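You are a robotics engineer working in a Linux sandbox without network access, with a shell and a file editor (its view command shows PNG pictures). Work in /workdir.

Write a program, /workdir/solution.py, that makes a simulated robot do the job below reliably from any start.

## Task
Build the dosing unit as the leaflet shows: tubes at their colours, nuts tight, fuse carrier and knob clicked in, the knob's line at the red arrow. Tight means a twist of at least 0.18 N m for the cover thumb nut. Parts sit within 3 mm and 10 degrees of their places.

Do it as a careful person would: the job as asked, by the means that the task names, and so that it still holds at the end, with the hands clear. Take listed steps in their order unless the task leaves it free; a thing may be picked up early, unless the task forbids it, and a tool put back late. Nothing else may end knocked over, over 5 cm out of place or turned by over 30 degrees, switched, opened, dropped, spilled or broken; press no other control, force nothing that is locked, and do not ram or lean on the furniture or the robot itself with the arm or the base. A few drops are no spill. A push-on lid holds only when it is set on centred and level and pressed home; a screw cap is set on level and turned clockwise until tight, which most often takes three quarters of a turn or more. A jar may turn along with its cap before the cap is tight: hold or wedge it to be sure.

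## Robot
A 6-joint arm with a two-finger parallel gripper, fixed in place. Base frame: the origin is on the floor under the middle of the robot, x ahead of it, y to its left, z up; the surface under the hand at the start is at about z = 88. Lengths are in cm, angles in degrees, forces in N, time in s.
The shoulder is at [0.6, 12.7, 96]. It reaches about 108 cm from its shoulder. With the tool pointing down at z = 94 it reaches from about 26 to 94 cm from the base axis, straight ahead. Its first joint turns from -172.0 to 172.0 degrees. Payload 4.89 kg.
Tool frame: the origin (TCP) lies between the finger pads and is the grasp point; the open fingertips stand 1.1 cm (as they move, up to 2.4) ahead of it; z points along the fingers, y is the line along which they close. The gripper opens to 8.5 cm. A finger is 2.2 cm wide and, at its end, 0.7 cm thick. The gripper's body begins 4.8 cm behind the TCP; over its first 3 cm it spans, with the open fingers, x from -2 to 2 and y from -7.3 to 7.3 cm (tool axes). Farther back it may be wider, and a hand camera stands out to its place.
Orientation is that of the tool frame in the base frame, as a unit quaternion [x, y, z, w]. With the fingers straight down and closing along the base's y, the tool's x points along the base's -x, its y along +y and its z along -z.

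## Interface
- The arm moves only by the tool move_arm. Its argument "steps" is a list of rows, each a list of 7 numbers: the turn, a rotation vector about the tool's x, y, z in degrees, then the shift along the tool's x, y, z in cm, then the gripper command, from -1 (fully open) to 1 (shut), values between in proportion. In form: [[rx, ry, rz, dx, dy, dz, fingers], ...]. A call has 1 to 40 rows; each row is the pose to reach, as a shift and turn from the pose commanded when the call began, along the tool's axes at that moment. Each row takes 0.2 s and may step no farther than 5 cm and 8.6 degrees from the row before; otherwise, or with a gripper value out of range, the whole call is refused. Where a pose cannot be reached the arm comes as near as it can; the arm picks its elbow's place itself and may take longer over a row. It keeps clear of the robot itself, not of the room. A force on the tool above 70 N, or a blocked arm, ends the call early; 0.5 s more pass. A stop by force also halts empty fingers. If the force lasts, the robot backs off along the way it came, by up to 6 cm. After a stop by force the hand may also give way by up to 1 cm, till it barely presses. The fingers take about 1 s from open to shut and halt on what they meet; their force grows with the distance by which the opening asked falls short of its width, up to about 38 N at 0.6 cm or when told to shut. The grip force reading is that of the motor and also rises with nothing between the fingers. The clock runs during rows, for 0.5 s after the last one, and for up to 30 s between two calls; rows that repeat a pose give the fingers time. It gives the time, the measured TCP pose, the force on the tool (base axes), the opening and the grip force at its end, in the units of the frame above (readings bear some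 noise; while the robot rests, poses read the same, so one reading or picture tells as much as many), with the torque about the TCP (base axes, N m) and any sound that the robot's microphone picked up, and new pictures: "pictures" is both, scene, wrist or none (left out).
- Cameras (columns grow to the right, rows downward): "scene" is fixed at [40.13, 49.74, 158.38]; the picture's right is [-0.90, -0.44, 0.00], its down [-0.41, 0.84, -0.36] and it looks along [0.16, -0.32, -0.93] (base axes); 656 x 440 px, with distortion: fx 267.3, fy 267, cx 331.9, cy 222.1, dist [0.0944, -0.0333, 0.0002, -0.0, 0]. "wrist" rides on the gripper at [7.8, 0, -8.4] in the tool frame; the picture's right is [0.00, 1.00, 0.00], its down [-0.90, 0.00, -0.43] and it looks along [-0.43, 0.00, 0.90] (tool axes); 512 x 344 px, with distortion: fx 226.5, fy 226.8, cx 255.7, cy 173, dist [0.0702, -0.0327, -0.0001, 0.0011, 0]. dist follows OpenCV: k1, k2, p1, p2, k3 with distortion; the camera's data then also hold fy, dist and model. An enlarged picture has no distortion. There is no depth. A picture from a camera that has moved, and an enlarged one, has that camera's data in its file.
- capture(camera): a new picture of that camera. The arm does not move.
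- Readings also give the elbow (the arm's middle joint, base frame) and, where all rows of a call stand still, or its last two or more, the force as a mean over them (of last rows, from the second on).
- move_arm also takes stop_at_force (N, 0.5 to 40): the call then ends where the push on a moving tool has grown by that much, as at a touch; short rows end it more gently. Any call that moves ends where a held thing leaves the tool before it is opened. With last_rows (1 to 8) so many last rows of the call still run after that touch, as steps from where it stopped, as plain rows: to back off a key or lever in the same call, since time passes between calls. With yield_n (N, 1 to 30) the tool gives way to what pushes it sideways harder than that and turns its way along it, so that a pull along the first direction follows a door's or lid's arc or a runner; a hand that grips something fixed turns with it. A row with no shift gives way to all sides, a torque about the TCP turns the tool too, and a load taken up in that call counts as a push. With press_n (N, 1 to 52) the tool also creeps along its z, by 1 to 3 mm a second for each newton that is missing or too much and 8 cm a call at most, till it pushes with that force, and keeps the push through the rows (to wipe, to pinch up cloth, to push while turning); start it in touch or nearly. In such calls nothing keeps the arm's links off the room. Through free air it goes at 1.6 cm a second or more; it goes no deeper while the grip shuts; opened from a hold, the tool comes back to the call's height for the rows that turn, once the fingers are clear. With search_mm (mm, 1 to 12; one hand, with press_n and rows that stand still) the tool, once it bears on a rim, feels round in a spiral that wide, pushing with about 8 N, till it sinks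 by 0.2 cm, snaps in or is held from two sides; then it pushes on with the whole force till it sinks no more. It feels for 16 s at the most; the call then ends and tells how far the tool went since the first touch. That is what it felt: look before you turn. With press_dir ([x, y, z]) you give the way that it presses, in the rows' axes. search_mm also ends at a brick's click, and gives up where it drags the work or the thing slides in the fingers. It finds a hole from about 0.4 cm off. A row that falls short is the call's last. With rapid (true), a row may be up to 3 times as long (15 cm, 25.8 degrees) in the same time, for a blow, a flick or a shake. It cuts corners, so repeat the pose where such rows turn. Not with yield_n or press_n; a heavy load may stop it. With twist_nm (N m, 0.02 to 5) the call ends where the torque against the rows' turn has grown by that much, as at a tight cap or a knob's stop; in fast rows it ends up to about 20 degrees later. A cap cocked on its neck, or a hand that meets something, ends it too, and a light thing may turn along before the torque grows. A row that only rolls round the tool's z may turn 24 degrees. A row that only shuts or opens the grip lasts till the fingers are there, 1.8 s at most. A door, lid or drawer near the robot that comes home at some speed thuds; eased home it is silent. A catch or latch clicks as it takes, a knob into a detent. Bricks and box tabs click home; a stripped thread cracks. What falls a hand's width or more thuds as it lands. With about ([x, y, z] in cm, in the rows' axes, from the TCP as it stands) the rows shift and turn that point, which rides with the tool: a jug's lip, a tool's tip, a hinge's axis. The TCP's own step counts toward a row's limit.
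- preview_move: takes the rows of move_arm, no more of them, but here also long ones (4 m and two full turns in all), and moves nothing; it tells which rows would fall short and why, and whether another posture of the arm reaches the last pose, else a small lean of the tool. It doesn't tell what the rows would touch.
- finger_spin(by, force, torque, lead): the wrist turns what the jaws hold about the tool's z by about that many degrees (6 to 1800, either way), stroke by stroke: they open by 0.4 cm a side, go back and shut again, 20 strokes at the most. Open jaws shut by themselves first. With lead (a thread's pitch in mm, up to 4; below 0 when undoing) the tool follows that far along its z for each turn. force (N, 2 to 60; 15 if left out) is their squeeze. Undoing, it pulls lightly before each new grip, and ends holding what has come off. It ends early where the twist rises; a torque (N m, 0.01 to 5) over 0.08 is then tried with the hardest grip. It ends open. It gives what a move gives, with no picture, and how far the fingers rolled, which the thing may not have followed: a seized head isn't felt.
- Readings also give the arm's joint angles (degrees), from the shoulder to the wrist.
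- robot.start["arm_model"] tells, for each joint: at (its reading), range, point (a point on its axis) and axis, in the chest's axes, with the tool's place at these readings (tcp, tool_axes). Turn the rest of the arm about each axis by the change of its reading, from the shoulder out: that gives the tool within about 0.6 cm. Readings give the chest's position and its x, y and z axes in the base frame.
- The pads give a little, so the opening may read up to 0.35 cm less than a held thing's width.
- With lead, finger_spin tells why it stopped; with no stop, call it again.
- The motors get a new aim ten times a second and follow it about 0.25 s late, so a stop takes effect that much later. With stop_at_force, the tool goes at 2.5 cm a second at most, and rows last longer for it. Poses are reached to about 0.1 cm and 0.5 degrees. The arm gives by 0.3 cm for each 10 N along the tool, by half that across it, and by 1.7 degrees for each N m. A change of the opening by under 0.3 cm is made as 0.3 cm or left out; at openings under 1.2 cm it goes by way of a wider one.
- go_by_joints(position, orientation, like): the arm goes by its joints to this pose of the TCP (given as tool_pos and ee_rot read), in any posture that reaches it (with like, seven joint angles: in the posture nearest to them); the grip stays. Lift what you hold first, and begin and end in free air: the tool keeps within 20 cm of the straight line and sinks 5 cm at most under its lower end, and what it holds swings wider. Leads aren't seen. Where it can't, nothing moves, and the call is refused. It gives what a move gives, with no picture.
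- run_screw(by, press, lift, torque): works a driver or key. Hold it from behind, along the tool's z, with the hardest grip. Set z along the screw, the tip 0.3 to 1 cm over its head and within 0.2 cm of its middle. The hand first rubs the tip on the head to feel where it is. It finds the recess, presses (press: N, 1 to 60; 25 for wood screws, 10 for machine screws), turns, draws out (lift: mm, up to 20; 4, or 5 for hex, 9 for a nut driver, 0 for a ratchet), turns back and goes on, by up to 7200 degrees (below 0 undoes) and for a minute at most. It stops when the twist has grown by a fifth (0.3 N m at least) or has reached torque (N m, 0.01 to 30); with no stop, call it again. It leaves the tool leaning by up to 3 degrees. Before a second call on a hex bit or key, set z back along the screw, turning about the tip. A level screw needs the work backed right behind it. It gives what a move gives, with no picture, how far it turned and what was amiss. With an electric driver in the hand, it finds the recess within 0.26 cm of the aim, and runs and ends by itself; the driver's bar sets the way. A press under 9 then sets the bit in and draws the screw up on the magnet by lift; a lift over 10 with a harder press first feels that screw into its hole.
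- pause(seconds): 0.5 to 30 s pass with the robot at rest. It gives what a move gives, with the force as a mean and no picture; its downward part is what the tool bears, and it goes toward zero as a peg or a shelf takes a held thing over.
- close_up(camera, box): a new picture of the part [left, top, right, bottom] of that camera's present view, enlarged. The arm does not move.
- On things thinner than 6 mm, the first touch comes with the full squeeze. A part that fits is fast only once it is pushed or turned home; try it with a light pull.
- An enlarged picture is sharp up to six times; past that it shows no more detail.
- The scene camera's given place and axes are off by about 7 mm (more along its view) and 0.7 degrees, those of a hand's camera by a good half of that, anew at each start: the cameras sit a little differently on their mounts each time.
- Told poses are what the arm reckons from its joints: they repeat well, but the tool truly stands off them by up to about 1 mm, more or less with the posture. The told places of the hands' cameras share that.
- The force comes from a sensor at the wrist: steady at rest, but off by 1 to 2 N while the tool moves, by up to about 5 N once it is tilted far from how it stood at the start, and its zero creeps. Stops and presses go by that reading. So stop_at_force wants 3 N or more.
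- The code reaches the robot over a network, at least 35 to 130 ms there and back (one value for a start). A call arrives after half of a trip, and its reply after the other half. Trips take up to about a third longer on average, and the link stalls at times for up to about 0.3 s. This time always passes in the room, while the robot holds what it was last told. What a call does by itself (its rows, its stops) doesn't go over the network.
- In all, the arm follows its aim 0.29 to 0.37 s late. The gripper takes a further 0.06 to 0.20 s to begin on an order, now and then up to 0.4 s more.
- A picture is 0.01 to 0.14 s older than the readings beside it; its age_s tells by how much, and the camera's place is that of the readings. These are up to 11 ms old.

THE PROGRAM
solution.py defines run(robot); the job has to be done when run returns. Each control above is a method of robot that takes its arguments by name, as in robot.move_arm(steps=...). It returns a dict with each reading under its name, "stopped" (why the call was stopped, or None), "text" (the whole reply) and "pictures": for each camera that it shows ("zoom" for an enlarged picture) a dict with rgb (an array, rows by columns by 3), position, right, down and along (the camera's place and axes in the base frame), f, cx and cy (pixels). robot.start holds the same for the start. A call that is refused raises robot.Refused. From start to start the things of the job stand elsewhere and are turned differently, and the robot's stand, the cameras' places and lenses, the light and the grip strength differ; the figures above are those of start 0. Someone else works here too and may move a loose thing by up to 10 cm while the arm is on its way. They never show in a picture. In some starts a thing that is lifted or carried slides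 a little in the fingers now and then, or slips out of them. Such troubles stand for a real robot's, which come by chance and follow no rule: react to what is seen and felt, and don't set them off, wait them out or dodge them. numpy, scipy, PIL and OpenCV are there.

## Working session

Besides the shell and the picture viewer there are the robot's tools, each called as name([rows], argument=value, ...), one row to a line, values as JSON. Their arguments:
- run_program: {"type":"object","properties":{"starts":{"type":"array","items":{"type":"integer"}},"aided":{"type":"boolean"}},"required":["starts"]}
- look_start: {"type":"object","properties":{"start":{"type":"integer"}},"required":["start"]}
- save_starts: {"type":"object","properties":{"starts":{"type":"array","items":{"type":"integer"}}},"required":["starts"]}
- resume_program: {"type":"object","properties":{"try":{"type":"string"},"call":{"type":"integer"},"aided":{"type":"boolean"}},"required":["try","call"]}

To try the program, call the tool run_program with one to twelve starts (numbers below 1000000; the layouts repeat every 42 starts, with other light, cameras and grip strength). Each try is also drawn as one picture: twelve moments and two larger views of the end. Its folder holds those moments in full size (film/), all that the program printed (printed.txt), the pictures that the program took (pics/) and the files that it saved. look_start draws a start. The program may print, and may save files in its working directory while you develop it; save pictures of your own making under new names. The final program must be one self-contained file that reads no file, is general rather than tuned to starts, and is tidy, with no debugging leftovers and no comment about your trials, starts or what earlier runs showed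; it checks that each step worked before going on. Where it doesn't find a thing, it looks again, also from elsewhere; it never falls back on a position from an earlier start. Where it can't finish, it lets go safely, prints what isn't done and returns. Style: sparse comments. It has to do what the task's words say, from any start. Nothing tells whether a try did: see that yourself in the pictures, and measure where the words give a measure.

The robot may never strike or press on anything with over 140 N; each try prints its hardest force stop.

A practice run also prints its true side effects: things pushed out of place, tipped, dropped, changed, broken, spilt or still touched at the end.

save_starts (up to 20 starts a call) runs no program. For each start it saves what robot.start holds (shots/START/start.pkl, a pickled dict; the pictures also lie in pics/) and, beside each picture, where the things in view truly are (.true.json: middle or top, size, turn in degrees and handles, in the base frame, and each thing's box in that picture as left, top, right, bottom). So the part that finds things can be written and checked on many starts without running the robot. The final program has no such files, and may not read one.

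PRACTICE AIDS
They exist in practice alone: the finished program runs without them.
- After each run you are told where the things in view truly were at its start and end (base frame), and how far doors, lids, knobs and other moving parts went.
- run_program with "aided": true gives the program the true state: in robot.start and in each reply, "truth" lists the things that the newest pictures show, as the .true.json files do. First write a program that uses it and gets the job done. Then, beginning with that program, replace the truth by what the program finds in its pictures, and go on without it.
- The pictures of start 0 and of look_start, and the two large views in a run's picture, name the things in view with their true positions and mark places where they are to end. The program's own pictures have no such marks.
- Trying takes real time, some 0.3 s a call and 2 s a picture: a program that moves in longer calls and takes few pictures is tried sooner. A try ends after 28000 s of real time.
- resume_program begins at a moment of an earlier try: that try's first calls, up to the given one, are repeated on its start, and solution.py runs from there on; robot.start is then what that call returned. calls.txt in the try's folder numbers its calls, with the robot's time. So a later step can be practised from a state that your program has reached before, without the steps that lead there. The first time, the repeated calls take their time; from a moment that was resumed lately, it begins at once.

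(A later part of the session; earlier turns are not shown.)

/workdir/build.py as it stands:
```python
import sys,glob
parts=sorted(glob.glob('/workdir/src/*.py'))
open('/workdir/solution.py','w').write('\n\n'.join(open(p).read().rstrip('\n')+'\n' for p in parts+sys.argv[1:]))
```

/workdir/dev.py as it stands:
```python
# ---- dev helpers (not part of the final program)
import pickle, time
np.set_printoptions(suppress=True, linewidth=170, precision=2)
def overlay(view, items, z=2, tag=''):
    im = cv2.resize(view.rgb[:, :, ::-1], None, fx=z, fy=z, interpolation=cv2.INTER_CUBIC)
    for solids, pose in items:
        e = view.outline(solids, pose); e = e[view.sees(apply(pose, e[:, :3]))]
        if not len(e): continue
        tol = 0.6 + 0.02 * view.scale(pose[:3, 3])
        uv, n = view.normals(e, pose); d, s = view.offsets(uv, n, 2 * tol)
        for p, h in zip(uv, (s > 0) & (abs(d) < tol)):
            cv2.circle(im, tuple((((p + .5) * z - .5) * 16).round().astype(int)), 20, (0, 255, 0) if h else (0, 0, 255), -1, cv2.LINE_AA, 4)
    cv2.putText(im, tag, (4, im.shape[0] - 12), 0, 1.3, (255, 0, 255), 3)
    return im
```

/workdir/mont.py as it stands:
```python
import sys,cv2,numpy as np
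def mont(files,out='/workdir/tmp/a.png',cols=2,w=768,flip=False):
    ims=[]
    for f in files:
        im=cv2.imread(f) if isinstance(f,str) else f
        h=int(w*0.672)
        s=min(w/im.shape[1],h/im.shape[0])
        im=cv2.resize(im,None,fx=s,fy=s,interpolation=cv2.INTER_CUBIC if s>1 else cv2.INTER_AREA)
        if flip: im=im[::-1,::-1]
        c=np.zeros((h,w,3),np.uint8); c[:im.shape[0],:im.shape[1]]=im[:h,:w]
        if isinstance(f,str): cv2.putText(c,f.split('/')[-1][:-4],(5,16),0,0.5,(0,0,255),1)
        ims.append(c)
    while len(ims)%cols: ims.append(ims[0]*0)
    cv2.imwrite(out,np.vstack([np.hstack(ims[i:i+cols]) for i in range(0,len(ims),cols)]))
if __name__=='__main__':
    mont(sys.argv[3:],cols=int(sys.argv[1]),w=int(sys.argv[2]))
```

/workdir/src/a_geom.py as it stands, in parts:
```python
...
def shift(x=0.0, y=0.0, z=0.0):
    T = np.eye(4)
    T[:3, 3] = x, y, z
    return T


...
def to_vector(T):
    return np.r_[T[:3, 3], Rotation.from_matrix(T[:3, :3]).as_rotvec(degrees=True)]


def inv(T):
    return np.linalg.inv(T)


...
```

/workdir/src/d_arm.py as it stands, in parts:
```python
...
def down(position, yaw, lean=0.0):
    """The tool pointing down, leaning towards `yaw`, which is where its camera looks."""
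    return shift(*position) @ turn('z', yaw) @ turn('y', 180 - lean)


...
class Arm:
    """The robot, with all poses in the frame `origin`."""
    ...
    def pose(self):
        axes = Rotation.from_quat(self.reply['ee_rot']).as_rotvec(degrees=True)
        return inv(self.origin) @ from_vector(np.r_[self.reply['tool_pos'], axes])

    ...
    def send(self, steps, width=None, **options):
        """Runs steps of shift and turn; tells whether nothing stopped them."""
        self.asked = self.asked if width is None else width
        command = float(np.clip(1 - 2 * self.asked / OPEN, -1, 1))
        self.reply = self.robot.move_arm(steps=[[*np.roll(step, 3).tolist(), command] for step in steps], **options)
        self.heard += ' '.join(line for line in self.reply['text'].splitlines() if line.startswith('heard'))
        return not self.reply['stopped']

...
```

View /workdir/tmp/a.png

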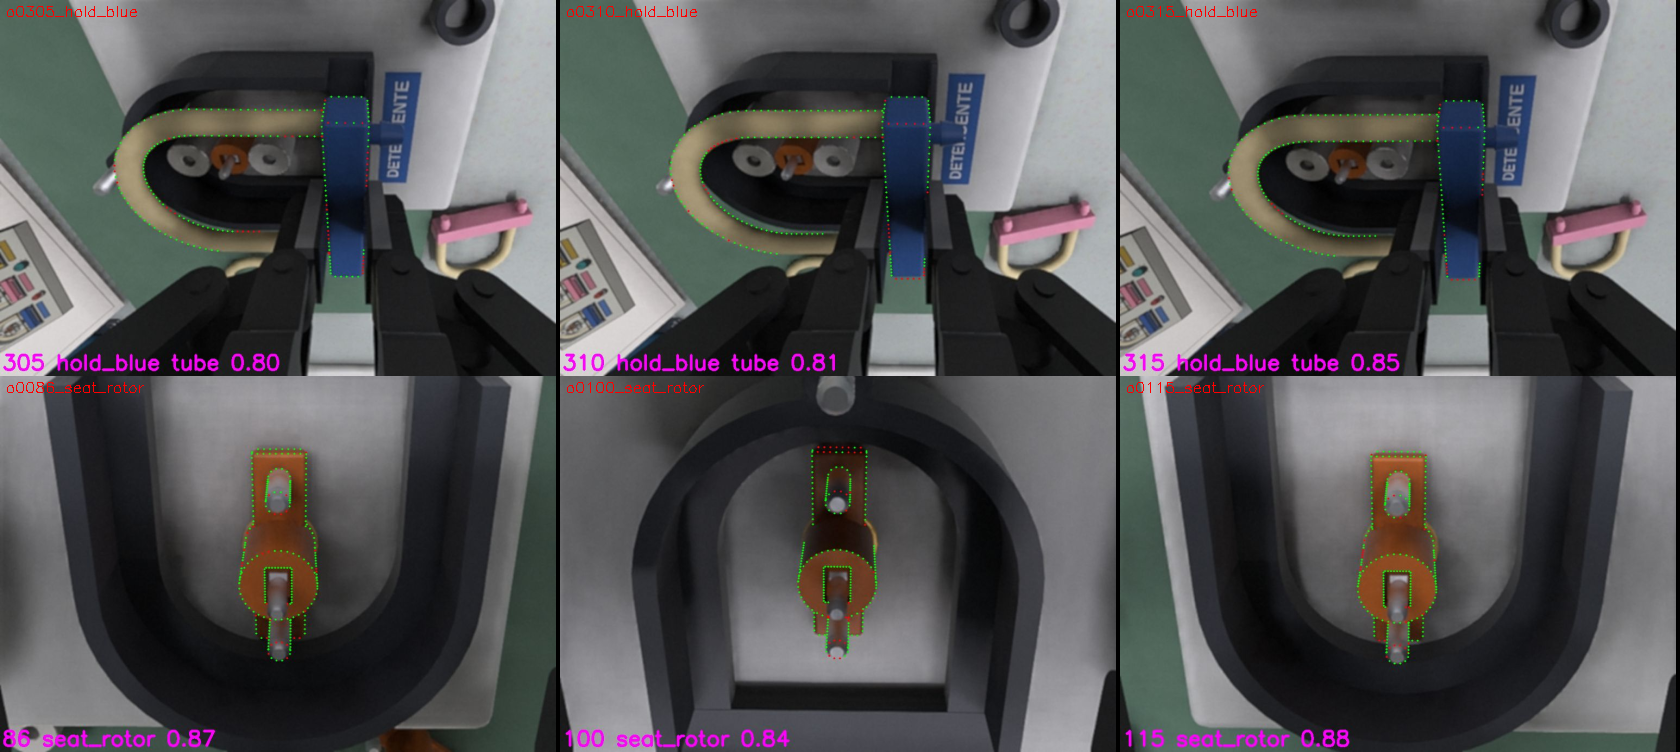

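```bash
cd /workdir && awk '/call 176/,/===== blue/' runs/014_start39/log.txt | grep -v -E 'steps=[0-9]+ \[.* w8.5' | cut -c1-200 | head -70; python3 - <<'E'
import cv2
a=cv2.imread('/workdir/runs/014_start39/o0315_hold_blue.jpg')[180:480,240:740]
cv2.imwrite('/workdir/tmp/a.png',cv2.resize(a,None,fx=2,fy=2,interpolation=cv2.INTER_CUBIC))
E
```

```text
===== roller [  1.8  -11.8    0.41] call 176 real 414 cpu 62
plan 2.4 [16.84 23.54 -3.57] yaw-135 lean10 tip [-0.07 -0.07  0.66] -> [  1.8  -11.8    0.41] yaw-45.0 tilt0.0
  #177 (3s) t272 steps=14 [16.51 23.11  2.17] y-135 l10 j134 F[0.1, -0.2, 0.7] M0.03 w4.84 g0.0 
examine 178 roller [16.84 23.54 -3.57] ('[16.76 23.51 -4.78] yaw-0.3 tilt0.0', 0.97)
plan 2.3 [16.76 23.51 -3.55] yaw-135 lean10 tip [-0.07 -0.07  0.66] -> [  1.8  -11.8    0.41] yaw-45.0 tilt0.0
  #179 (1s) t273 steps=2 [16.39 23.11  0.79] y-135 l10 j135 F[0.2, -0.3, 0.7] M0.02 w2.84 g0.0 
  #180 (1s) t275 steps=1 stop_a=8 [16.42 23.17 -1.76] y-136 l10 j136 F[0.5, -0.4, 1.3] M0.05 w2.84 g0.1 
  #181 (2s) t277 steps=3 [16.42 23.17 -1.77] y-136 l10 j136 F[0.4, 0.0, 1.2] M0.04 w1.81 g40.6 
  #182 (2s) t278 steps=3 [16.45 23.16  2.25] y-135 l10 j135 F[0.7, -0.4, 0.6] M0.03 w1.81 g41.1 
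  #183 (5s) t280 steps=16 [9.   6.14 9.3 ] y-157 l10 j145 F[0.6, 0.6, 0.4] M0.03 w0.0 g30.0 heard: thud | stopped in row 8: the held thing left the tool
MISHAP 183 it left the fingers
  #184 (2s) t282 steps=3 [9.01 6.13 9.3 ] y-157 l10 j145 F[0.3, 0.6, 0.7] M0.01 w0.6 g0.1 
  #185 (1s) t283 steps=2 [ 9.02  6.14 12.  ] y-157 l10 j145 F[0.9, 0.5, 0.7] M0.01 w0.6 g0.1 
plan 6.8 [ -9.38 -53.15  -5.11] yaw5 lean30 tip [-0.22  0.    1.11] -> [-21. -12.  -6.] yaw105.0 tilt0.0
  #186 (6s) t291 steps=32 [-10.43 -53.24   0.69] y5 l30 j-63 F[0.8, 1.1, 1.3] M-0.03 w4.84 g0.0 
examine 187 roller [ -9.38 -53.15  -5.11] ('[ -8.04 -53.99  -5.11] yaw-9.8 tilt90.0', 0.31)
MISHAP 187 it is no longer there
  #188 (1s) t293 steps=3 [-10.42 -53.24   0.69] y5 l30 j-63 F[0.4, 0.9, 1.4] M-0.03 w5.45 g0.0 
  #189 (1s) t294 steps=3 [-10.39 -53.24   4.63] y5 l30 j-63 F[-0.2, 0.3, 1.3] M0.01 w5.45 g0.1 
glance 190 ['cover', 'roller']
examine 191 roller [-10.13 -53.56  -4.77] ('[ -9.18 -54.33  -5.11] yaw-85.0 tilt90.0', 0.53)
examine 192 roller [ -6.8  -53.39  -4.76] ('[ -6.97 -54.14  -5.11] yaw-85.8 tilt90.0', 0.39)
examine 193 roller [  2.36 -56.89  -4.77] ('[  2.41 -55.81  -5.11] yaw81.8 tilt90.0', 0.19)
examine 194 roller [  2.69 -55.56  -4.77] ('[  2.54 -56.62  -6.  ] yaw-0.1 tilt0.0', 0.2)
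examine 195 roller [ -4.14 -53.06  -4.77] ('[ -3.92 -53.88  -5.11] yaw-85.7 tilt90.0', 0.52)
examine 196 roller [ 12.02 -44.9   -4.77] ('[ 13.96 -44.27  -5.11] yaw9.7 tilt90.0', 0.1)
examine 197 roller [  3.19 -50.9   -4.77] ('[  3.91 -50.73  -5.11] yaw-8.1 tilt90.0', 0.16)
glance 199 ['cover', 'roller']
examine 200 roller [ -9.06 -52.21  -4.77] ('[ -8.13 -53.26  -5.11] yaw5.1 tilt90.0', 0.57)
examine 201 roller [  4.21 -55.52  -4.77] ('[  5.35 -54.35  -5.11] yaw82.1 tilt90.0', 0.24)
examine 202 roller [  5.15 -49.36  -4.77] ('[  5.94 -50.8   -5.11] yaw-82.8 tilt90.0', 0.15)
examine 203 roller [14.25  1.38 -3.57] ('[15.36  1.91 -3.91] yaw-11.8 tilt90.0', 0.76)
examine 204 roller [ -2.74 -51.73  -4.77] ('[ -2.47 -53.6   -5.11] yaw-84.8 tilt90.0', 0.18)
plan 0.0 [14.15  2.17 -3.91] yaw-12 lean0 tip [-0.1   0.    1.23] -> [-19.84  -0.42  -5.11] yaw-20.0 tilt90.0
  #205 (4s) t310 steps=16 [13.98  2.33  2.47] y-11 l0 j-1 F[0.6, 0.0, 0.8] M0.02 w4.84 g0.0 
examine 206 roller [14.15  2.17 -3.91] ('[15.37  2.08 -3.9 ] yaw-12.3 tilt90.0', 0.82)
plan 0.0 [14.16  2.34 -3.9 ] yaw-12 lean0 tip [-0.1   0.    1.23] -> [-19.84  -0.42  -5.11] yaw-20.0 tilt90.0
  #207 (2s) t312 steps=2 [14.2   2.25  0.97] y-13 l0 j0 F[0.4, 1.0, 0.6] M0.02 w2.84 g0.0 
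  #208 (2s) t314 steps=1 stop_a=8 [14.16  2.34 -1.6 ] y-12 l0 j-0 F[-0.1, 0.1, 1.2] M0.02 w2.84 g0.1 
  #209 (6s) t316 steps=3 [14.16  2.34 -1.59] y-12 l0 j-0 F[0.7, -0.2, 1.4] M0.02 w1.64 g41.1 
  #210 (3s) t317 steps=3 [14.12  2.28  2.38] y-12 l0 j-0 F[0.5, -0.1, 0.3] M0.01 w1.64 g40.5 
  #211 (7s) t322 steps=17 [-21.     0.2   -1.35] y-20 l0 j-4 F[0.2, 0.0, 0.2] M0.02 w1.64 g41.1 
hold 212 roller [ 0.02 -0.01  0.    0.02  0.63  0.19] 0.93
  #213 (1s) t323 steps=1 [-20.94  -0.05  -1.33] y-20 l1 j-4 F[0.3, 0.5, 0.4] M0.01 w1.64 g41.2 
  #214 (3s) t325 steps=7 stop_a=4 [-21.05   0.05  -2.79] y-19 l1 j-4 F[-0.1, 0.0, 1.9] M0.02 w1.64 g40.5 stopped in row 7: the force on the tool changed by as much as was asked
lowered 0.01
  #215 (1s) t326 steps=3 [-21.05   0.05  -2.8 ] y-19 l1 j-4 F[-0.1, 0.0, 1.2] M0.04 w2.24 g0.0 
  #216 (1s) t328 steps=3 [-21.04   0.04   1.22] y-19 l1 j-4 F[0.0, 0.4, 0.1] M0.01 w2.24 g0.0 
plan 6.1 [-21.     0.    -5.11] yaw-20 lean30 tip [-0.22  0.    1.11] -> [-21.   0.  -6.] yaw-75.0 tilt0.0
  #217 (2s) t331 steps=9 [-22.01   0.32   0.74] y-20 l30 j-4 F[0.0, 0.9, 1.3] M-0.04 w4.76 g0.1 
examine 218 roller [-21.     0.    -5.11] ('[-19.85  -0.36  -5.12] yaw-19.3 tilt90.0', 0.89)
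plan 6.2 [-21.01   0.05  -5.12] yaw-19 lean30 tip [-0.22  0.    1.11] -> [-21.   0.  -6.] yaw-75.0 tilt0.0
  #219 (1s) t333 steps=2 [-21.97   0.44  -0.75] y-20 l30 j-4 F[0.2, 1.0, 1.3] M-0.03 w2.76 g0.1 
  #220 (1s) t335 steps=1 stop_a=8 [-22.07   0.37  -3.22] y-19 l30 j-5 F[-0.2, 0.5, 1.4] M0.02 w2.76 g0.0 
  #221 (2s) t336 steps=3 [-22.07   0.36  -3.22] y-19 l30 j-5 F[-0.2, 0.5, 1.6] M0.02 w1.64 g40.6 
  #222 (2s) t338 steps=3 [-22.     0.48   0.74] y-19 l30 j-5 F[-0.2, 0.9, 1.0] M-0.03 w1.64 g40.8 
  #223 (8s) t343 steps=25 [-20.59  -1.91  -2.2 ] y-75 l60 j19 F[1.6, 0.5, 1.4] M0.2 w1.64 g41.3 
hold 224 roller [ 0.02 -0.01  0.    0.01  0.29 -0.82] 0.88
  #225 (1s) t344 steps=1 [-20.5   -1.82  -2.19] y-75 l60 j20 F[0.9, -0.3, 1.2] M0.07 w1.64 g40.3 
  #226 (3s) t347 steps=7 stop_a=4 [-20.6   -1.9   -3.68] y-76 l60 j20 F[1.5, 0.1, 1.9] M0.16 w1.64 g41.4 stopped in row 7: the force on the tool changed by as much as was asked
lowered -0.01
  #227 (1s) t348 steps=3 [-20.6   -1.9   -3.68] y-76 l60 j20 F[1.4, 0.1, 1.3] M0.14 w2.24 g0.0 
  #228 (1s) t349 steps=3 [-20.55  -1.86   0.34] y-76 l60 j20 F[1.9, 0.0, 0.4] M0.17 w2.24 g0.0 
plan 2.4 [-21.     0.    -4.77] yaw-75 lean10 tip [-0.1   0.    0.66] -> [  1.8  -11.8    0.41] yaw0.0 tilt0.0
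  #229 (4s) t354 steps=15 [-21.15   0.51   1.05] y-75 l10 j55 F[0.1, -0.1, 0.9] M0.01 w4.76 g0.1 
examine 230 roller [-21.     0.    -4.77] ('[-21.07  -0.    -6.  ] yaw1.2 tilt0.0', 0.83)
plan 2.4 [-21.07  -0.    -4.77] yaw-74 lean10 tip [-0.03  0.1   0.66] -> [  1.8  -11.8    0.41] yaw75.0 tilt0.0
  #231 (1s) t356 steps=2 [-21.23   0.45  -0.53] y-74 l10 j54 F[-0.4, -0.2, 1.2] M0.04 w2.76 g0.1 
  #232 (1s) t358 steps=1 stop_a=8 [-21.28   0.53  -2.9 ] y-74 l10 j54 F[-0.3, 0.2, 0.7] M0.04 w2.76 g0.1 
  #233 (2s) t360 steps=3 [-21.28   0.53  -2.89] y-74 l10 j54 F[-0.2, 0.2, 0.9] M0.04 w1.68 g40.3 
```

View /workdir/tmp/a.png

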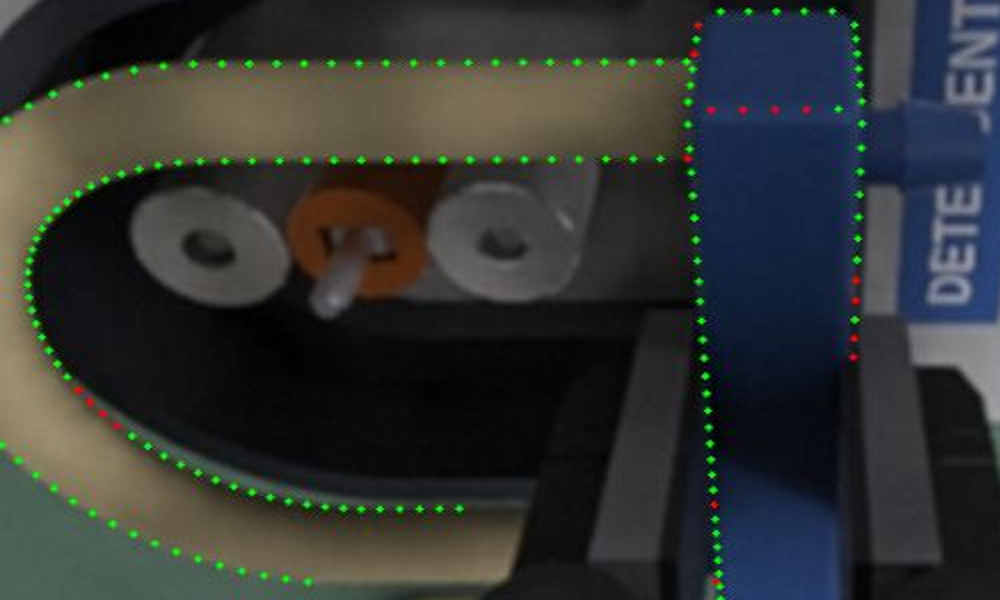

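```bash
cd /workdir && sed -n '305,312p' runs/014_start39/calls.txt | cut -c1-400; for r in 1 7 18 39; do echo "== $r"; grep -E '=====|lowered' runs/014_start$r/log.txt | awk '/=====/{printf "\n%s:",$2; next}{printf " %s",$2}' | tr '\n' '|'; echo; done
```

```text
305 465.1 s close_up
306 466.9 s move_arm
307 469.4 s move_arm
308 470.4 s move_arm
309 471.5 s move_arm
310 471.6 s close_up
311 473.2 s move_arm
312 475.0 s move_arm
== 1
|rotor: 0.03|rotor: 0.06|rotor: 0.01|roller: 0.03|roller: 0.1|roller: 0.06|roller: 0.08|roller: 0.09|roller: 0.11|blue: 0.11|pink: 0.01|yellow: 0.12|cover: 0.05|cover: -0.02|cover: -0.04|nut: 0.5|nut: 0.57|nut: 0.57|knob: 0.14|fuse: -0.02 0.06 0.59
== 7
|rotor: -0.0|rotor: 0.03|rotor: 0.05|roller: 0.07|roller: 0.12|roller: 0.07|roller: 0.11|roller: 0.07|roller: -0.07|blue: 1.77 0.03|pink: 0.02|yellow: 1.81 0.03|cover: 0.07|cover: -0.0|cover: 0.28|nut: 0.57|nut: 0.58|nut: 0.6|knob: 0.1|fuse: -0.04 0.64
== 18
|rotor: 0.07|rotor: 0.05|rotor: 0.03|roller: 0.05|roller: 1.69 0.1|roller: 0.12|roller: 0.07|roller: 0.09 0.08|roller: 0.11|blue: 0.0|pink: 1.79 1.81 0.02|yellow: 0.02|cover: -0.05|cover: -0.03|cover: -0.03|nut: 0.58|nut: 0.58|nut: 0.6|knob: 0.13|fuse: 0.01
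== 39
|rotor: 0.05|rotor: 0.06|rotor: 0.05|roller: 1.65 0.0|roller: 0.12|roller: 0.06|roller: 0.11|roller: 0.01 -0.01 0.08|roller: 0.04|blue: 0.86 1.97 1.94
```

```bash
cd /workdir && awk '/===== knob/,0' runs/014_start18/log.txt | cut -c1-200 | head -60
```

```text
===== knob [-9.4 -5.9  0.2] call 376 real 931 cpu 97
plan 0.5 [ 12.59 -11.73  -3.66] yaw-34 lean0 tip [-0.   0.   0.3] -> [-9.4 -5.9  0.2] yaw0.0 tilt0.0
  #377 (3s) t614 steps=9 [ 12.58 -11.74   1.93] y-34 l0 j7 F[-0.1, -0.3, 0.2] M0.0 w5.43 g0.1 
examine 378 knob [ 12.59 -11.73  -3.66] ('[ 12.7  -11.77  -4.81] yaw161.1 tilt0.0', 0.97)
plan 0.5 [ 12.7  -11.77  -3.66] yaw-34 lean0 tip [-0.   0.   0.3] -> [-9.4 -5.9  0.2] yaw0.0 tilt0.0
  #379 (2s) t616 steps=2 [ 12.69 -11.81   0.34] y-34 l0 j7 F[-0.4, -0.6, 0.4] M0.0 w3.44 g0.0 
  #380 (1s) t618 steps=1 stop_a=8 [ 12.68 -11.77  -2.13] y-34 l0 j7 F[-0.1, 0.1, 0.2] M0.01 w3.44 g0.1 
  #381 (5s) t620 steps=3 [ 12.69 -11.78  -2.14] y-34 l0 j7 F[-0.3, -0.6, 0.5] M0.02 w2.28 g36.6 
  #382 (3s) t621 steps=3 [ 12.66 -11.77   1.88] y-34 l0 j7 F[-0.1, -0.1, 0.2] M-0.01 w2.28 g36.6 
  #383 (12s) t628 steps=29 [-9.34 -5.85  4.95] y165 l0 j164 F[-0.3, -0.3, 0.4] M0.02 w2.28 g36.5 
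hold 384 knob [ 0.1   0.    0.   -0.06  1.35 -0.06] 0.93
unit [ 0.07 -0.03 -0.  ] 0.95
  #385 (4s) t630 steps=1 [-9.43 -5.91  4.86] y165 l2 j164 F[-0.3, -0.5, 0.4] M0.01 w2.28 g36.7 
  #386 (10s) t632 steps=8 stop_a=6 [-9.3  -5.89  3.  ] y165 l1 j164 F[0.0, -0.4, 1.4] M0.02 w2.28 g36.7 stopped in row 8: the force on the tool changed by as much as was asked
lowered 0.13
  #387 (14s) t634 steps=6 stop_a=18 [-9.31 -5.92  2.86] y165 l1 j164 F[-0.2, -0.1, 0.4] M0.04 w2.28 g37.2 heard: snap | stopped in row 6: the force on the tool changed by as much as was asked
  #388 (4s) t636 steps=3 [-9.35 -5.87  2.98] y165 l1 j164 F[-0.1, -0.3, 0.2] M0.0 w2.93 g0.0 
  #389 (1s) t638 steps=3 [-9.38 -5.83  6.92] y165 l1 j164 F[0.0, -0.4, -0.5] M0.0 w2.93 g0.1 
  #390 (1s) t639 steps=1 [-9.37 -5.83  6.92] y165 l1 j164 F[-0.3, -0.3, -0.4] M-0.01 w8.51 g0.1 
unit [ 0.04 -0.03 -0.  ] 0.9
seated 391 knob [ 0.03 -0.01 -0.12  0.48 -0.22 -0.26] 0.96
===== fuse [-9.4  5.9  0. ] call 391 real 995 cpu 101
plan 0.8 [ -3.88 -35.15  -3.97] yaw-37 lean0 tip [-0.1   0.    1.97] -> [-19.14 -31.32  -5.16] yaw20.0 tilt90.0
  #392 (7s) t648 steps=27 [ -4.   -35.21   2.45] y-38 l0 j-11 F[0.0, -0.5, 0.6] M0.02 w4.71 g0.1 
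examine 393 fuse [ -3.88 -35.15  -3.97] ('[ -5.51 -34.02  -3.96] yaw142.6 tilt90.0', 0.96)
plan 0.2 [ -3.94 -35.21  -3.96] yaw-37 lean0 tip [-0.1   0.    1.97] -> [-19.14 -31.32  -5.16] yaw20.0 tilt90.0
  #394 (2s) t651 steps=2 [ -3.96 -35.22   0.88] y-37 l0 j-11 F[0.1, -0.6, 0.1] M0.02 w2.72 g0.1 
  #395 (1s) t652 steps=1 stop_a=8 [ -3.85 -35.22  -1.71] y-38 l0 j-11 F[-0.2, -0.1, 0.3] M0.02 w2.72 g0.1 
  #396 (6s) t655 steps=3 [ -3.85 -35.22  -1.71] y-38 l0 j-11 F[-0.3, -0.4, 0.5] M0.02 w1.67 g37.0 
  #397 (3s) t656 steps=3 [ -4.02 -35.16   2.34] y-37 l0 j-11 F[-0.3, -0.3, -0.5] M-0.03 w1.67 g37.1 
  #398 (7s) t661 steps=22 [-21.03 -32.09  -1.4 ] y-160 l0 j102 F[0.0, -0.9, 0.3] M0.01 w1.67 g36.4 
hold 399 fuse [ 0.02  0.01 -0.   -0.01  0.59  1.5 ] 0.89
  #400 (2s) t662 steps=1 [-21.01 -32.13  -1.37] y-159 l1 j101 F[0.1, -0.5, -0.3] M-0.01 w1.67 g36.7 
  #401 (3s) t665 steps=7 stop_a=4 [-21.06 -32.05  -2.9 ] y-159 l1 j101 F[-0.2, -0.2, 0.7] M0.01 w1.67 g36.5 stopped in row 7: the force on the tool changed by as much as was asked
lowered 0.01
  #402 (1s) t666 steps=3 [-21.06 -32.05  -2.9 ] y-159 l1 j101 F[0.0, -0.2, 0.3] M0.01 w2.24 g0.1 
  #403 (1s) t668 steps=3 [-21.08 -32.01   1.09] y-159 l1 j101 F[-0.2, 0.1, -0.4] M-0.01 w2.24 g0.0 
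plan 5.7 [-21.   -32.    -5.16] yaw-160 lean45 tip [ 0.14 -0.    1.27] -> [ -3.  -26.   -4.8] yaw150.0 tilt0.0
  #404 (3s) t671 steps=12 [-21.29 -32.14   0.95] y-159 l13 j96 F[-0.4, -0.2, 0.3] M0.0 w4.77 g0.0 out of reach, approached as far as the arm can: row 5 (row 5: the arm would meet the robot's body; sho
examine 405 fuse [-21.   -32.    -5.16] ('[-19.11 -31.48  -5.16] yaw20.6 tilt90.0', 0.93)
plan 5.7 [-20.95 -32.17  -5.16] yaw-159 lean45 tip [ 0.14 -0.    1.27] -> [ -3.  -26.   -4.8] yaw150.0 tilt0.0
  #406 (2s) t673 steps=10 [-21.29 -32.12   0.94] y-159 l13 j96 F[-0.5, 0.2, -0.2] M-0.01 w4.77 g0.0 out of reach, approached as far as the arm can: row 3 (row 3: the arm would meet the robot's body; s
examine 407 fuse [-20.95 -32.17  -5.16] ('[-19.1  -31.47  -5.16] yaw20.6 tilt90.1', 0.93)
plan 5.7 [-20.95 -32.17  -5.16] yaw-159 lean45 tip [ 0.14 -0.    1.27] -> [ -3.  -26.   -4.8] yaw150.0 tilt0.0
  #408 (2s) t676 steps=10 [-21.29 -32.12   0.94] y-159 l13 j96 F[0.0, -0.1, 0.1] M-0.01 w4.77 g0.0 out of reach, approached as far as the arm can: row 3 (row 3: the arm would meet the robot's body; sh
examine 409 fuse [-20.95 -32.17  -5.16] ('[-19.11 -31.47  -5.16] yaw20.7 tilt90.1', 0.93)
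plan 5.7 [-20.95 -32.17  -5.16] yaw-159 lean45 tip [ 0.14 -0.    1.27] -> [ -3.  -26.   -4.8] yaw150.0 tilt0.0
  #410 (2s) t678 steps=10 [-21.29 -32.12   0.94] y-159 l13 j96 F[-0.3, -0.4, -0.1] M0.0 w4.77 g0.0 out of reach, approached as far as the arm can: row 3 (row 3: the arm would meet the robot's body; sh
examine 411 fuse [-20.95 -32.17  -5.16] ('[-19.1  -31.47  -5.16] yaw20.7 tilt90.0', 0.93)
plan 5.7 [-20.95 -32.17  -5.16] yaw-159 lean45 tip [ 0.14 -0.    1.27] -> [ -3.  -26.   -4.8] yaw150.0 tilt0.0
MISHAP 411 it looks different from every side
  #412 (2s) t681 steps=3 [-21.29 -32.12   0.94] y-159 l13 j96 F[-0.3, -0.2, 0.4] M0.0 w5.36 g0.1 
  #413 (1s) t682 steps=3 [-21.29 -32.14   4.94] y-159 l13 j96 F[-0.1, -0.5, 0.0] M-0.01 w5.36 g0.1 
plan 5.7 [-20.95 -32.17  -5.16] yaw-159 lean45 tip [ 0.14 -0.    1.27] -> [ -3.  -26.   -4.8] yaw150.0 tilt0.0
  #414 (2s) t684 steps=10 [-21.42 -32.17   4.61] y-159 l16 j95 F[-0.1, 0.1, 0.2] M-0.02 w4.77 g0.0 out of reach, approached as far as the arm can: row 3 (row 3: the arm would meet the robot's body; sh
MISHAP 414 the arm was stopped on its way
  #415 (1s) t686 steps=3 [-21.41 -32.16   4.61] y-159 l16 j95 F[-0.3, 0.0, 0.1] M-0.01 w5.36 g0.0 
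  #416 (1s) t687 steps=3 [-21.39 -32.15   8.63] y-159 l16 j95 F[-0.5, -0.2, -0.3] M-0.01 w5.36 g0.1 
plan 5.7 [-20.95 -32.17  -5.16] yaw-159 lean45 tip [ 0.14 -0.    1.27] -> [ -3.  -26.   -4.8] yaw150.0 tilt0.0
  #417 (2s) t690 steps=9 [-21.41 -32.17   7.53] y-159 l20 j93 F[-0.8, -0.3, 0.3] M0.02 w4.77 g0.0 out of reach, approached as far as the arm can: row 3 (row 3: the arm would meet the robot's body; sho
```

```bash
cd /workdir && grep -h 'out of reach' runs/014*/log.txt | cut -c1-420 | sed -n '1,2p;6,12p'; grep -c 'out of reach' runs/014*/log.txt; ls runs/014_start18/film
```

```text
  #404 (3s) t671 steps=12 [-21.29 -32.14   0.95] y-159 l13 j96 F[-0.4, -0.2, 0.3] M0.0 w4.77 g0.0 out of reach, approached as far as the arm can: row 5 (row 5: the arm would meet the robot's body; short by 0.1 cm and 6.0 degrees)
  #406 (2s) t673 steps=10 [-21.29 -32.12   0.94] y-159 l13 j96 F[-0.5, 0.2, -0.2] M-0.01 w4.77 g0.0 out of reach, approached as far as the arm can: row 3 (row 3: the arm would meet the robot's body; short by 0.2 cm and 6.0 degrees)
  #417 (2s) t690 steps=9 [-21.41 -32.17   7.53] y-159 l20 j93 F[-0.8, -0.3, 0.3] M0.02 w4.77 g0.0 out of reach, approached as far as the arm can: row 3 (row 3: the arm would meet the robot's body; short by 0.9 cm and 3.0 degrees)
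  #420 (2s) t695 steps=9 [-21.49 -32.29   9.55] y-159 l24 j91 F[-0.6, -0.1, 0.0] M0.01 w4.77 g0.0 out of reach, approached as far as the arm can: row 3 (row 3: the arm would meet the robot's body; short by 0.8 cm and 2.0 degrees)
  #423 (2s) t700 steps=8 [-21.58 -32.29  10.89] y-159 l26 j90 F[-1.2, 0.2, 0.7] M0.0 w4.77 g0.0 out of reach, approached as far as the arm can: row 3 (row 3: the arm would meet the robot's body; short by 2.6 cm and 5.0 degrees)
  #426 (2s) t706 steps=8 [-21.56 -32.27  11.98] y-159 l26 j90 F[-0.9, -0.1, -0.1] M-0.01 w4.77 g0.0 out of reach, approached as far as the arm can: row 3 (row 3: the arm would meet the robot's body; short by 3.8 cm and 6.0 degrees)
  #429 (2s) t711 steps=8 [-21.56 -32.27  11.97] y-159 l26 j90 F[-1.1, 0.2, 0.3] M-0.01 w4.77 g0.1 out of reach, approached as far as the arm can: row 3 (row 3: the arm would meet the robot's body; short by 3.8 cm and 6.0 degrees)
  #432 (2s) t716 steps=8 [-21.58 -32.29  12.05] y-159 l26 j90 F[-1.2, -0.1, 0.2] M0.01 w4.77 g0.1 out of reach, approached as far as the arm can: row 3 (row 3: the arm would meet the robot's body; short by 3.8 cm and 6.0 degrees)
  #435 (2s) t721 steps=8 [-21.58 -32.29  12.05] y-159 l26 j90 F[-1.1, 0.0, 0.2] M0.0 w4.77 g0.1 out of reach, approached as far as the arm can: row 3 (row 3: the arm would meet the robot's body; short by 3.8 cm and 6.0 degrees)
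runs/014_start1/log.txt:0
runs/014_start18/log.txt:12
runs/014_start39/log.txt:0
runs/014_start7/log.txt:0
00_0s.png
01_32s.png
02_70s.png
03_94s.png
04_120s.png
05_177s.png
06_225s.png
07_314s.png
08_393s.png
09_492s.png
10_684s.png
11_723s.png
```

View /workdir/runs/014_start18/film.png

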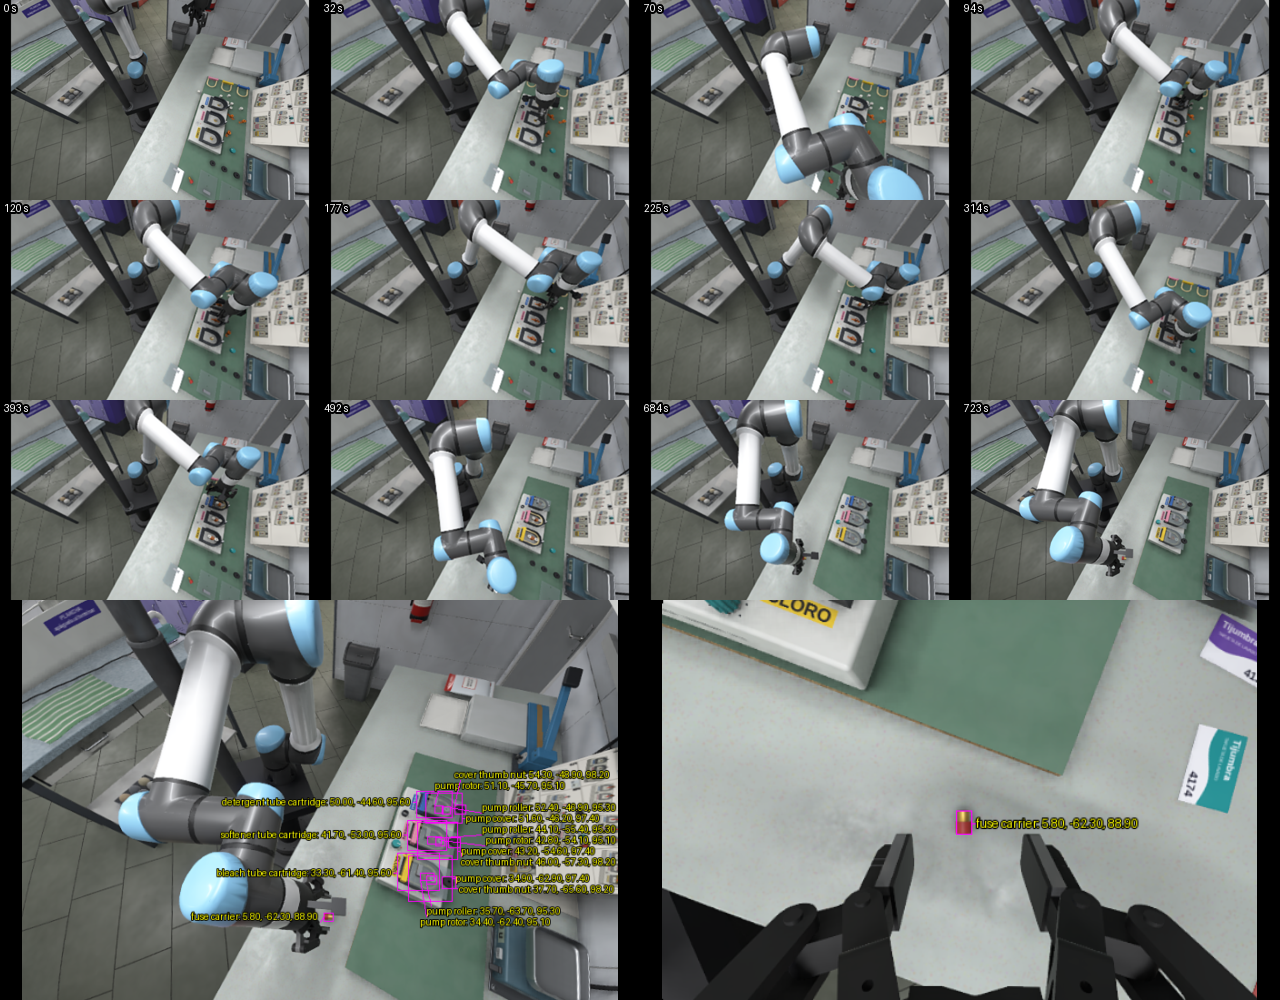

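```bash
cd /workdir && cat > tmp/ex_noise.py <<'E'
def run(robot):
    arm = Arm(robot); f = open('log.txt', 'w')
    cmd = arm.pose.copy()
    def go(tag, goal, n=1, rest=0, **k):
        nonlocal cmd
        v = to_vector(inv(cmd) @ goal)
        arm.send([v * (i + 1) / n for i in range(n)] + [v] * rest, **k); cmd = goal
        e = to_vector(inv(cmd) @ arm.pose)
        print(tag, (arm.pose - cmd)[:3, 3], e[3:], file=f)
    H = down((70, 0, 108), 0)
    go('home', H, 12, 2)
    for i in range(5):
        go('dn10', shift(z=-3) @ H, 10); go('up1', H, 1)
    for i in range(3):
        go('dn10r', shift(z=-3) @ H, 10, 4); go('still', shift(z=-3) @ H, 1); go('up1r', H, 1, 4)
    for i in range(10): go('dn.3', shift(z=-.3 * (i + 1)) @ H)
    go('up', H)
    for i in range(10): go('dn.3', shift(z=-.3 * (i + 1)) @ H)
    H = cmd
    for i in range(8): go('x.05', shift(x=.05 * (i + 1)) @ H)
    H = cmd
    for i in range(6): go('dn.1f', shift(z=-.1 * (i + 1)) @ H, stop_at_force=6)
    H = cmd
    for i in range(6): go('up1', shift(z=(i + 1)) @ H)
E
python3 build.py dev.py tmp/ex_noise.py
```

```text
(no output)
```

run_program(starts=[39], aided=true)

```text
start 39: the program ran to its end; ended at 74 s after 62 calls; force stops 0; side effects: none; picture: runs/015_start39/film.png
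truly, at the start (base frame, cm): pump rotor middle [89.8, 13.7, 90.2], turned 79.0 degrees; pump roller middle [70.5, 13.0, 90.0], turned -142.0 degrees; pump roller middle [95.3, 15.5, 90.0], turned 84.0 degrees; detergent tube cartridge middle [93.0, 26.1, 90.0], turned -180.0 degrees; pump cover middle [64.0, -38.2, 89.7], turned 40.0 degrees; pump rotor middle [88.6, 8.2, 90.2], turned 142.0 degrees; pump roller middle [82.7, 16.6, 90.0], turned 147.0 degrees; softener tube cartridge middle [61.9, 19.4, 89.3], turned 9.0 degrees; pump cover middle [78.1, -43.1, 90.0], turned 114.0 degrees; pump rotor middle [87.9, -24.9, 90.2], turned -174.0 degrees; pump roller middle [91.4, -0.6, 90.0], turned -127.0 degrees; pump roller middle [87.0, 18.4, 90.0], turned -171.0 degrees; bleach tube cartridge middle [82.0, 26.1, 90.0], turned -180.0 degrees; pump cover middle [92.3, -40.8, 90.0], turned 0.0 degrees; cover thumb nut middle [82.5, -30.8, 89.9], turned -90.0 degrees; cover thumb nut middle [88.3, -30.8, 89.9], turned -90.0 degrees
truly, at the end (base frame, cm): pump rotor middle [89.8, 13.7, 90.2], turned 79.0 degrees; pump roller middle [70.5, 13.0, 90.0], turned -142.0 degrees; pump roller middle [95.3, 15.5, 90.0], turned 84.0 degrees; detergent tube cartridge middle [93.0, 26.1, 90.0], turned -180.0 degrees; pump cover middle [64.0, -38.2, 89.7], turned 40.0 degrees; pump rotor middle [88.6, 8.2, 90.2], turned 142.0 degrees; pump roller middle [82.7, 16.6, 90.0], turned 147.0 degrees; pump roller middle [87.0, -4.6, 90.0], turned -173.0 degrees; softener tube cartridge middle [61.9, 19.4, 89.3], turned 9.0 degrees; pump cover middle [78.1, -43.1, 90.0], turned 114.0 degrees; pump rotor middle [87.9, -24.9, 90.2], turned -174.0 degrees; pump roller middle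 [91.4, -0.6, 90.0], turned -127.0 degrees; pump roller middle [87.0, 18.4, 90.0], turned -171.0 degrees; bleach tube cartridge middle [82.0, 26.1, 90.0], turned -180.0 degrees; pump cover middle [92.3, -40.8, 90.0], turned 0.0 degrees; cover thumb nut middle [82.5, -30.8, 89.9], turned -90.0 degrees
```

```bash
cd /workdir && cat runs/015*/log.txt
```

```text
home [-0.01  0.02  0.02] [0. 0. 0.]
dn10 [0.01 0.   0.02] [0. 0. 0.]
up1 [0. 0. 0.] [0. 0. 0.]
dn10 [-0.03 -0.01  0.  ] [0. 0. 0.]
up1 [-0.05  0.03  0.01] [0. 0. 0.]
dn10 [ 0.03 -0.04  0.03] [0. 0. 0.]
up1 [-0.01 -0.02  0.02] [0. 0. 0.]
dn10 [-0.02 -0.02  0.  ] [0. 0. 0.]
up1 [-0.06  0.    0.  ] [0. 0. 0.]
dn10 [-0.01 -0.01  0.04] [0. 0. 0.]
up1 [-0.05  0.    0.  ] [0. 0. 0.]
dn10r [-0.01  0.01  0.04] [0. 0. 0.]
still [-0.01  0.01  0.04] [0. 0. 0.]
up1r [-0.01  0.01  0.  ] [0. 0. 0.]
dn10r [-0.01  0.02  0.03] [0. 0. 0.]
still [-0.01  0.02  0.03] [0. 0. 0.]
up1r [-0.01  0.01 -0.03] [0. 0. 0.]
dn10r [-0.02  0.03  0.01] [0. 0. 0.]
still [-0.02  0.03  0.01] [0. 0. 0.]
up1r [-0.04  0.    0.02] [0. 0. 0.]
dn.3 [-0.04  0.02  0.01] [0. 0. 0.]
dn.3 [-0.04  0.04 -0.02] [0. 0. 0.]
dn.3 [-0.05  0.03 -0.05] [0. 0. 0.]
dn.3 [-0.05  0.03  0.09] [0. 0. 0.]
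dn.3 [-0.03  0.02  0.07] [0. 0. 0.]
dn.3 [-0.04  0.04  0.03] [0. 0. 0.]
dn.3 [-0.02  0.03  0.01] [0. 0. 0.]
dn.3 [-0.03  0.02  0.03] [0. 0. 0.]
dn.3 [-0.02  0.02  0.01] [0. 0. 0.]
dn.3 [-0.02  0.04  0.  ] [0. 0. 0.]
up [-0.04  0.03 -0.01] [0. 0. 0.]
dn.3 [-0.01  0.03  0.01] [0. 0. 0.]
dn.3 [-0.03  0.03 -0.02] [0. 0. 0.]
dn.3 [-0.04  0.03 -0.03] [0. 0. 0.]
dn.3 [-0.01  0.04 -0.01] [0. 0. 0.]
dn.3 [-0.01  0.03 -0.02] [0. 0. 0.]
dn.3 [-0.02  0.05  0.03] [0. 0. 0.]
dn.3 [-0.02  0.03  0.02] [0. 0. 0.]
dn.3 [-0.02  0.05  0.03] [0. 0. 0.]
dn.3 [-0.01  0.05  0.04] [0. 0. 0.]
dn.3 [-0.02  0.05  0.03] [0. 0. 0.]
x.05 [ 0.   -0.03  0.01] [0. 0. 0.]
x.05 [-0.06 -0.02  0.02] [0. 0. 0.]
x.05 [-0.03  0.03  0.01] [0. 0. 0.]
x.05 [ 0.   -0.05  0.01] [0. 0. 0.]
x.05 [-0.05 -0.04  0.02] [0. 0. 0.]
x.05 [-0.04  0.04  0.01] [0. 0. 0.]
x.05 [-0.02 -0.06  0.02] [0. 0. 0.]
x.05 [-0.07 -0.06  0.03] [0. 0. 0.]
dn.1f [0.   0.04 0.03] [0. 0. 0.]
dn.1f [0.02 0.05 0.02] [0. 0. 0.]
dn.1f [0.02 0.05 0.  ] [0. 0. 0.]
dn.1f [0.01 0.05 0.03] [0. 0. 0.]
dn.1f [0.   0.04 0.01] [0. 0. 0.]
dn.1f [0.01 0.04 0.  ] [0. 0. 0.]
up1 [-0.04 -0.01  0.02] [0. 0. 0.]
up1 [-0.04 -0.04 -0.02] [0. 0. 0.]
up1 [-0.04 -0.01  0.05] [0. 0. 0.]
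up1 [-0.05 -0.01  0.05] [0. 0. 0.]
up1 [-0.03 -0.02  0.01] [0. 0. 0.]
up1 [-0.04 -0.01 -0.01] [0. 0. 0.]
```

```bash
cd /workdir && awk '/#377 /,/#416 /' runs/014_start1/log.txt | cut -c1-190; python3 mont.py 3 520 runs/014_start1/o0{283,383,385,387}_* runs/014_start1/o040[0-9]*
```

```text
(no output)
```

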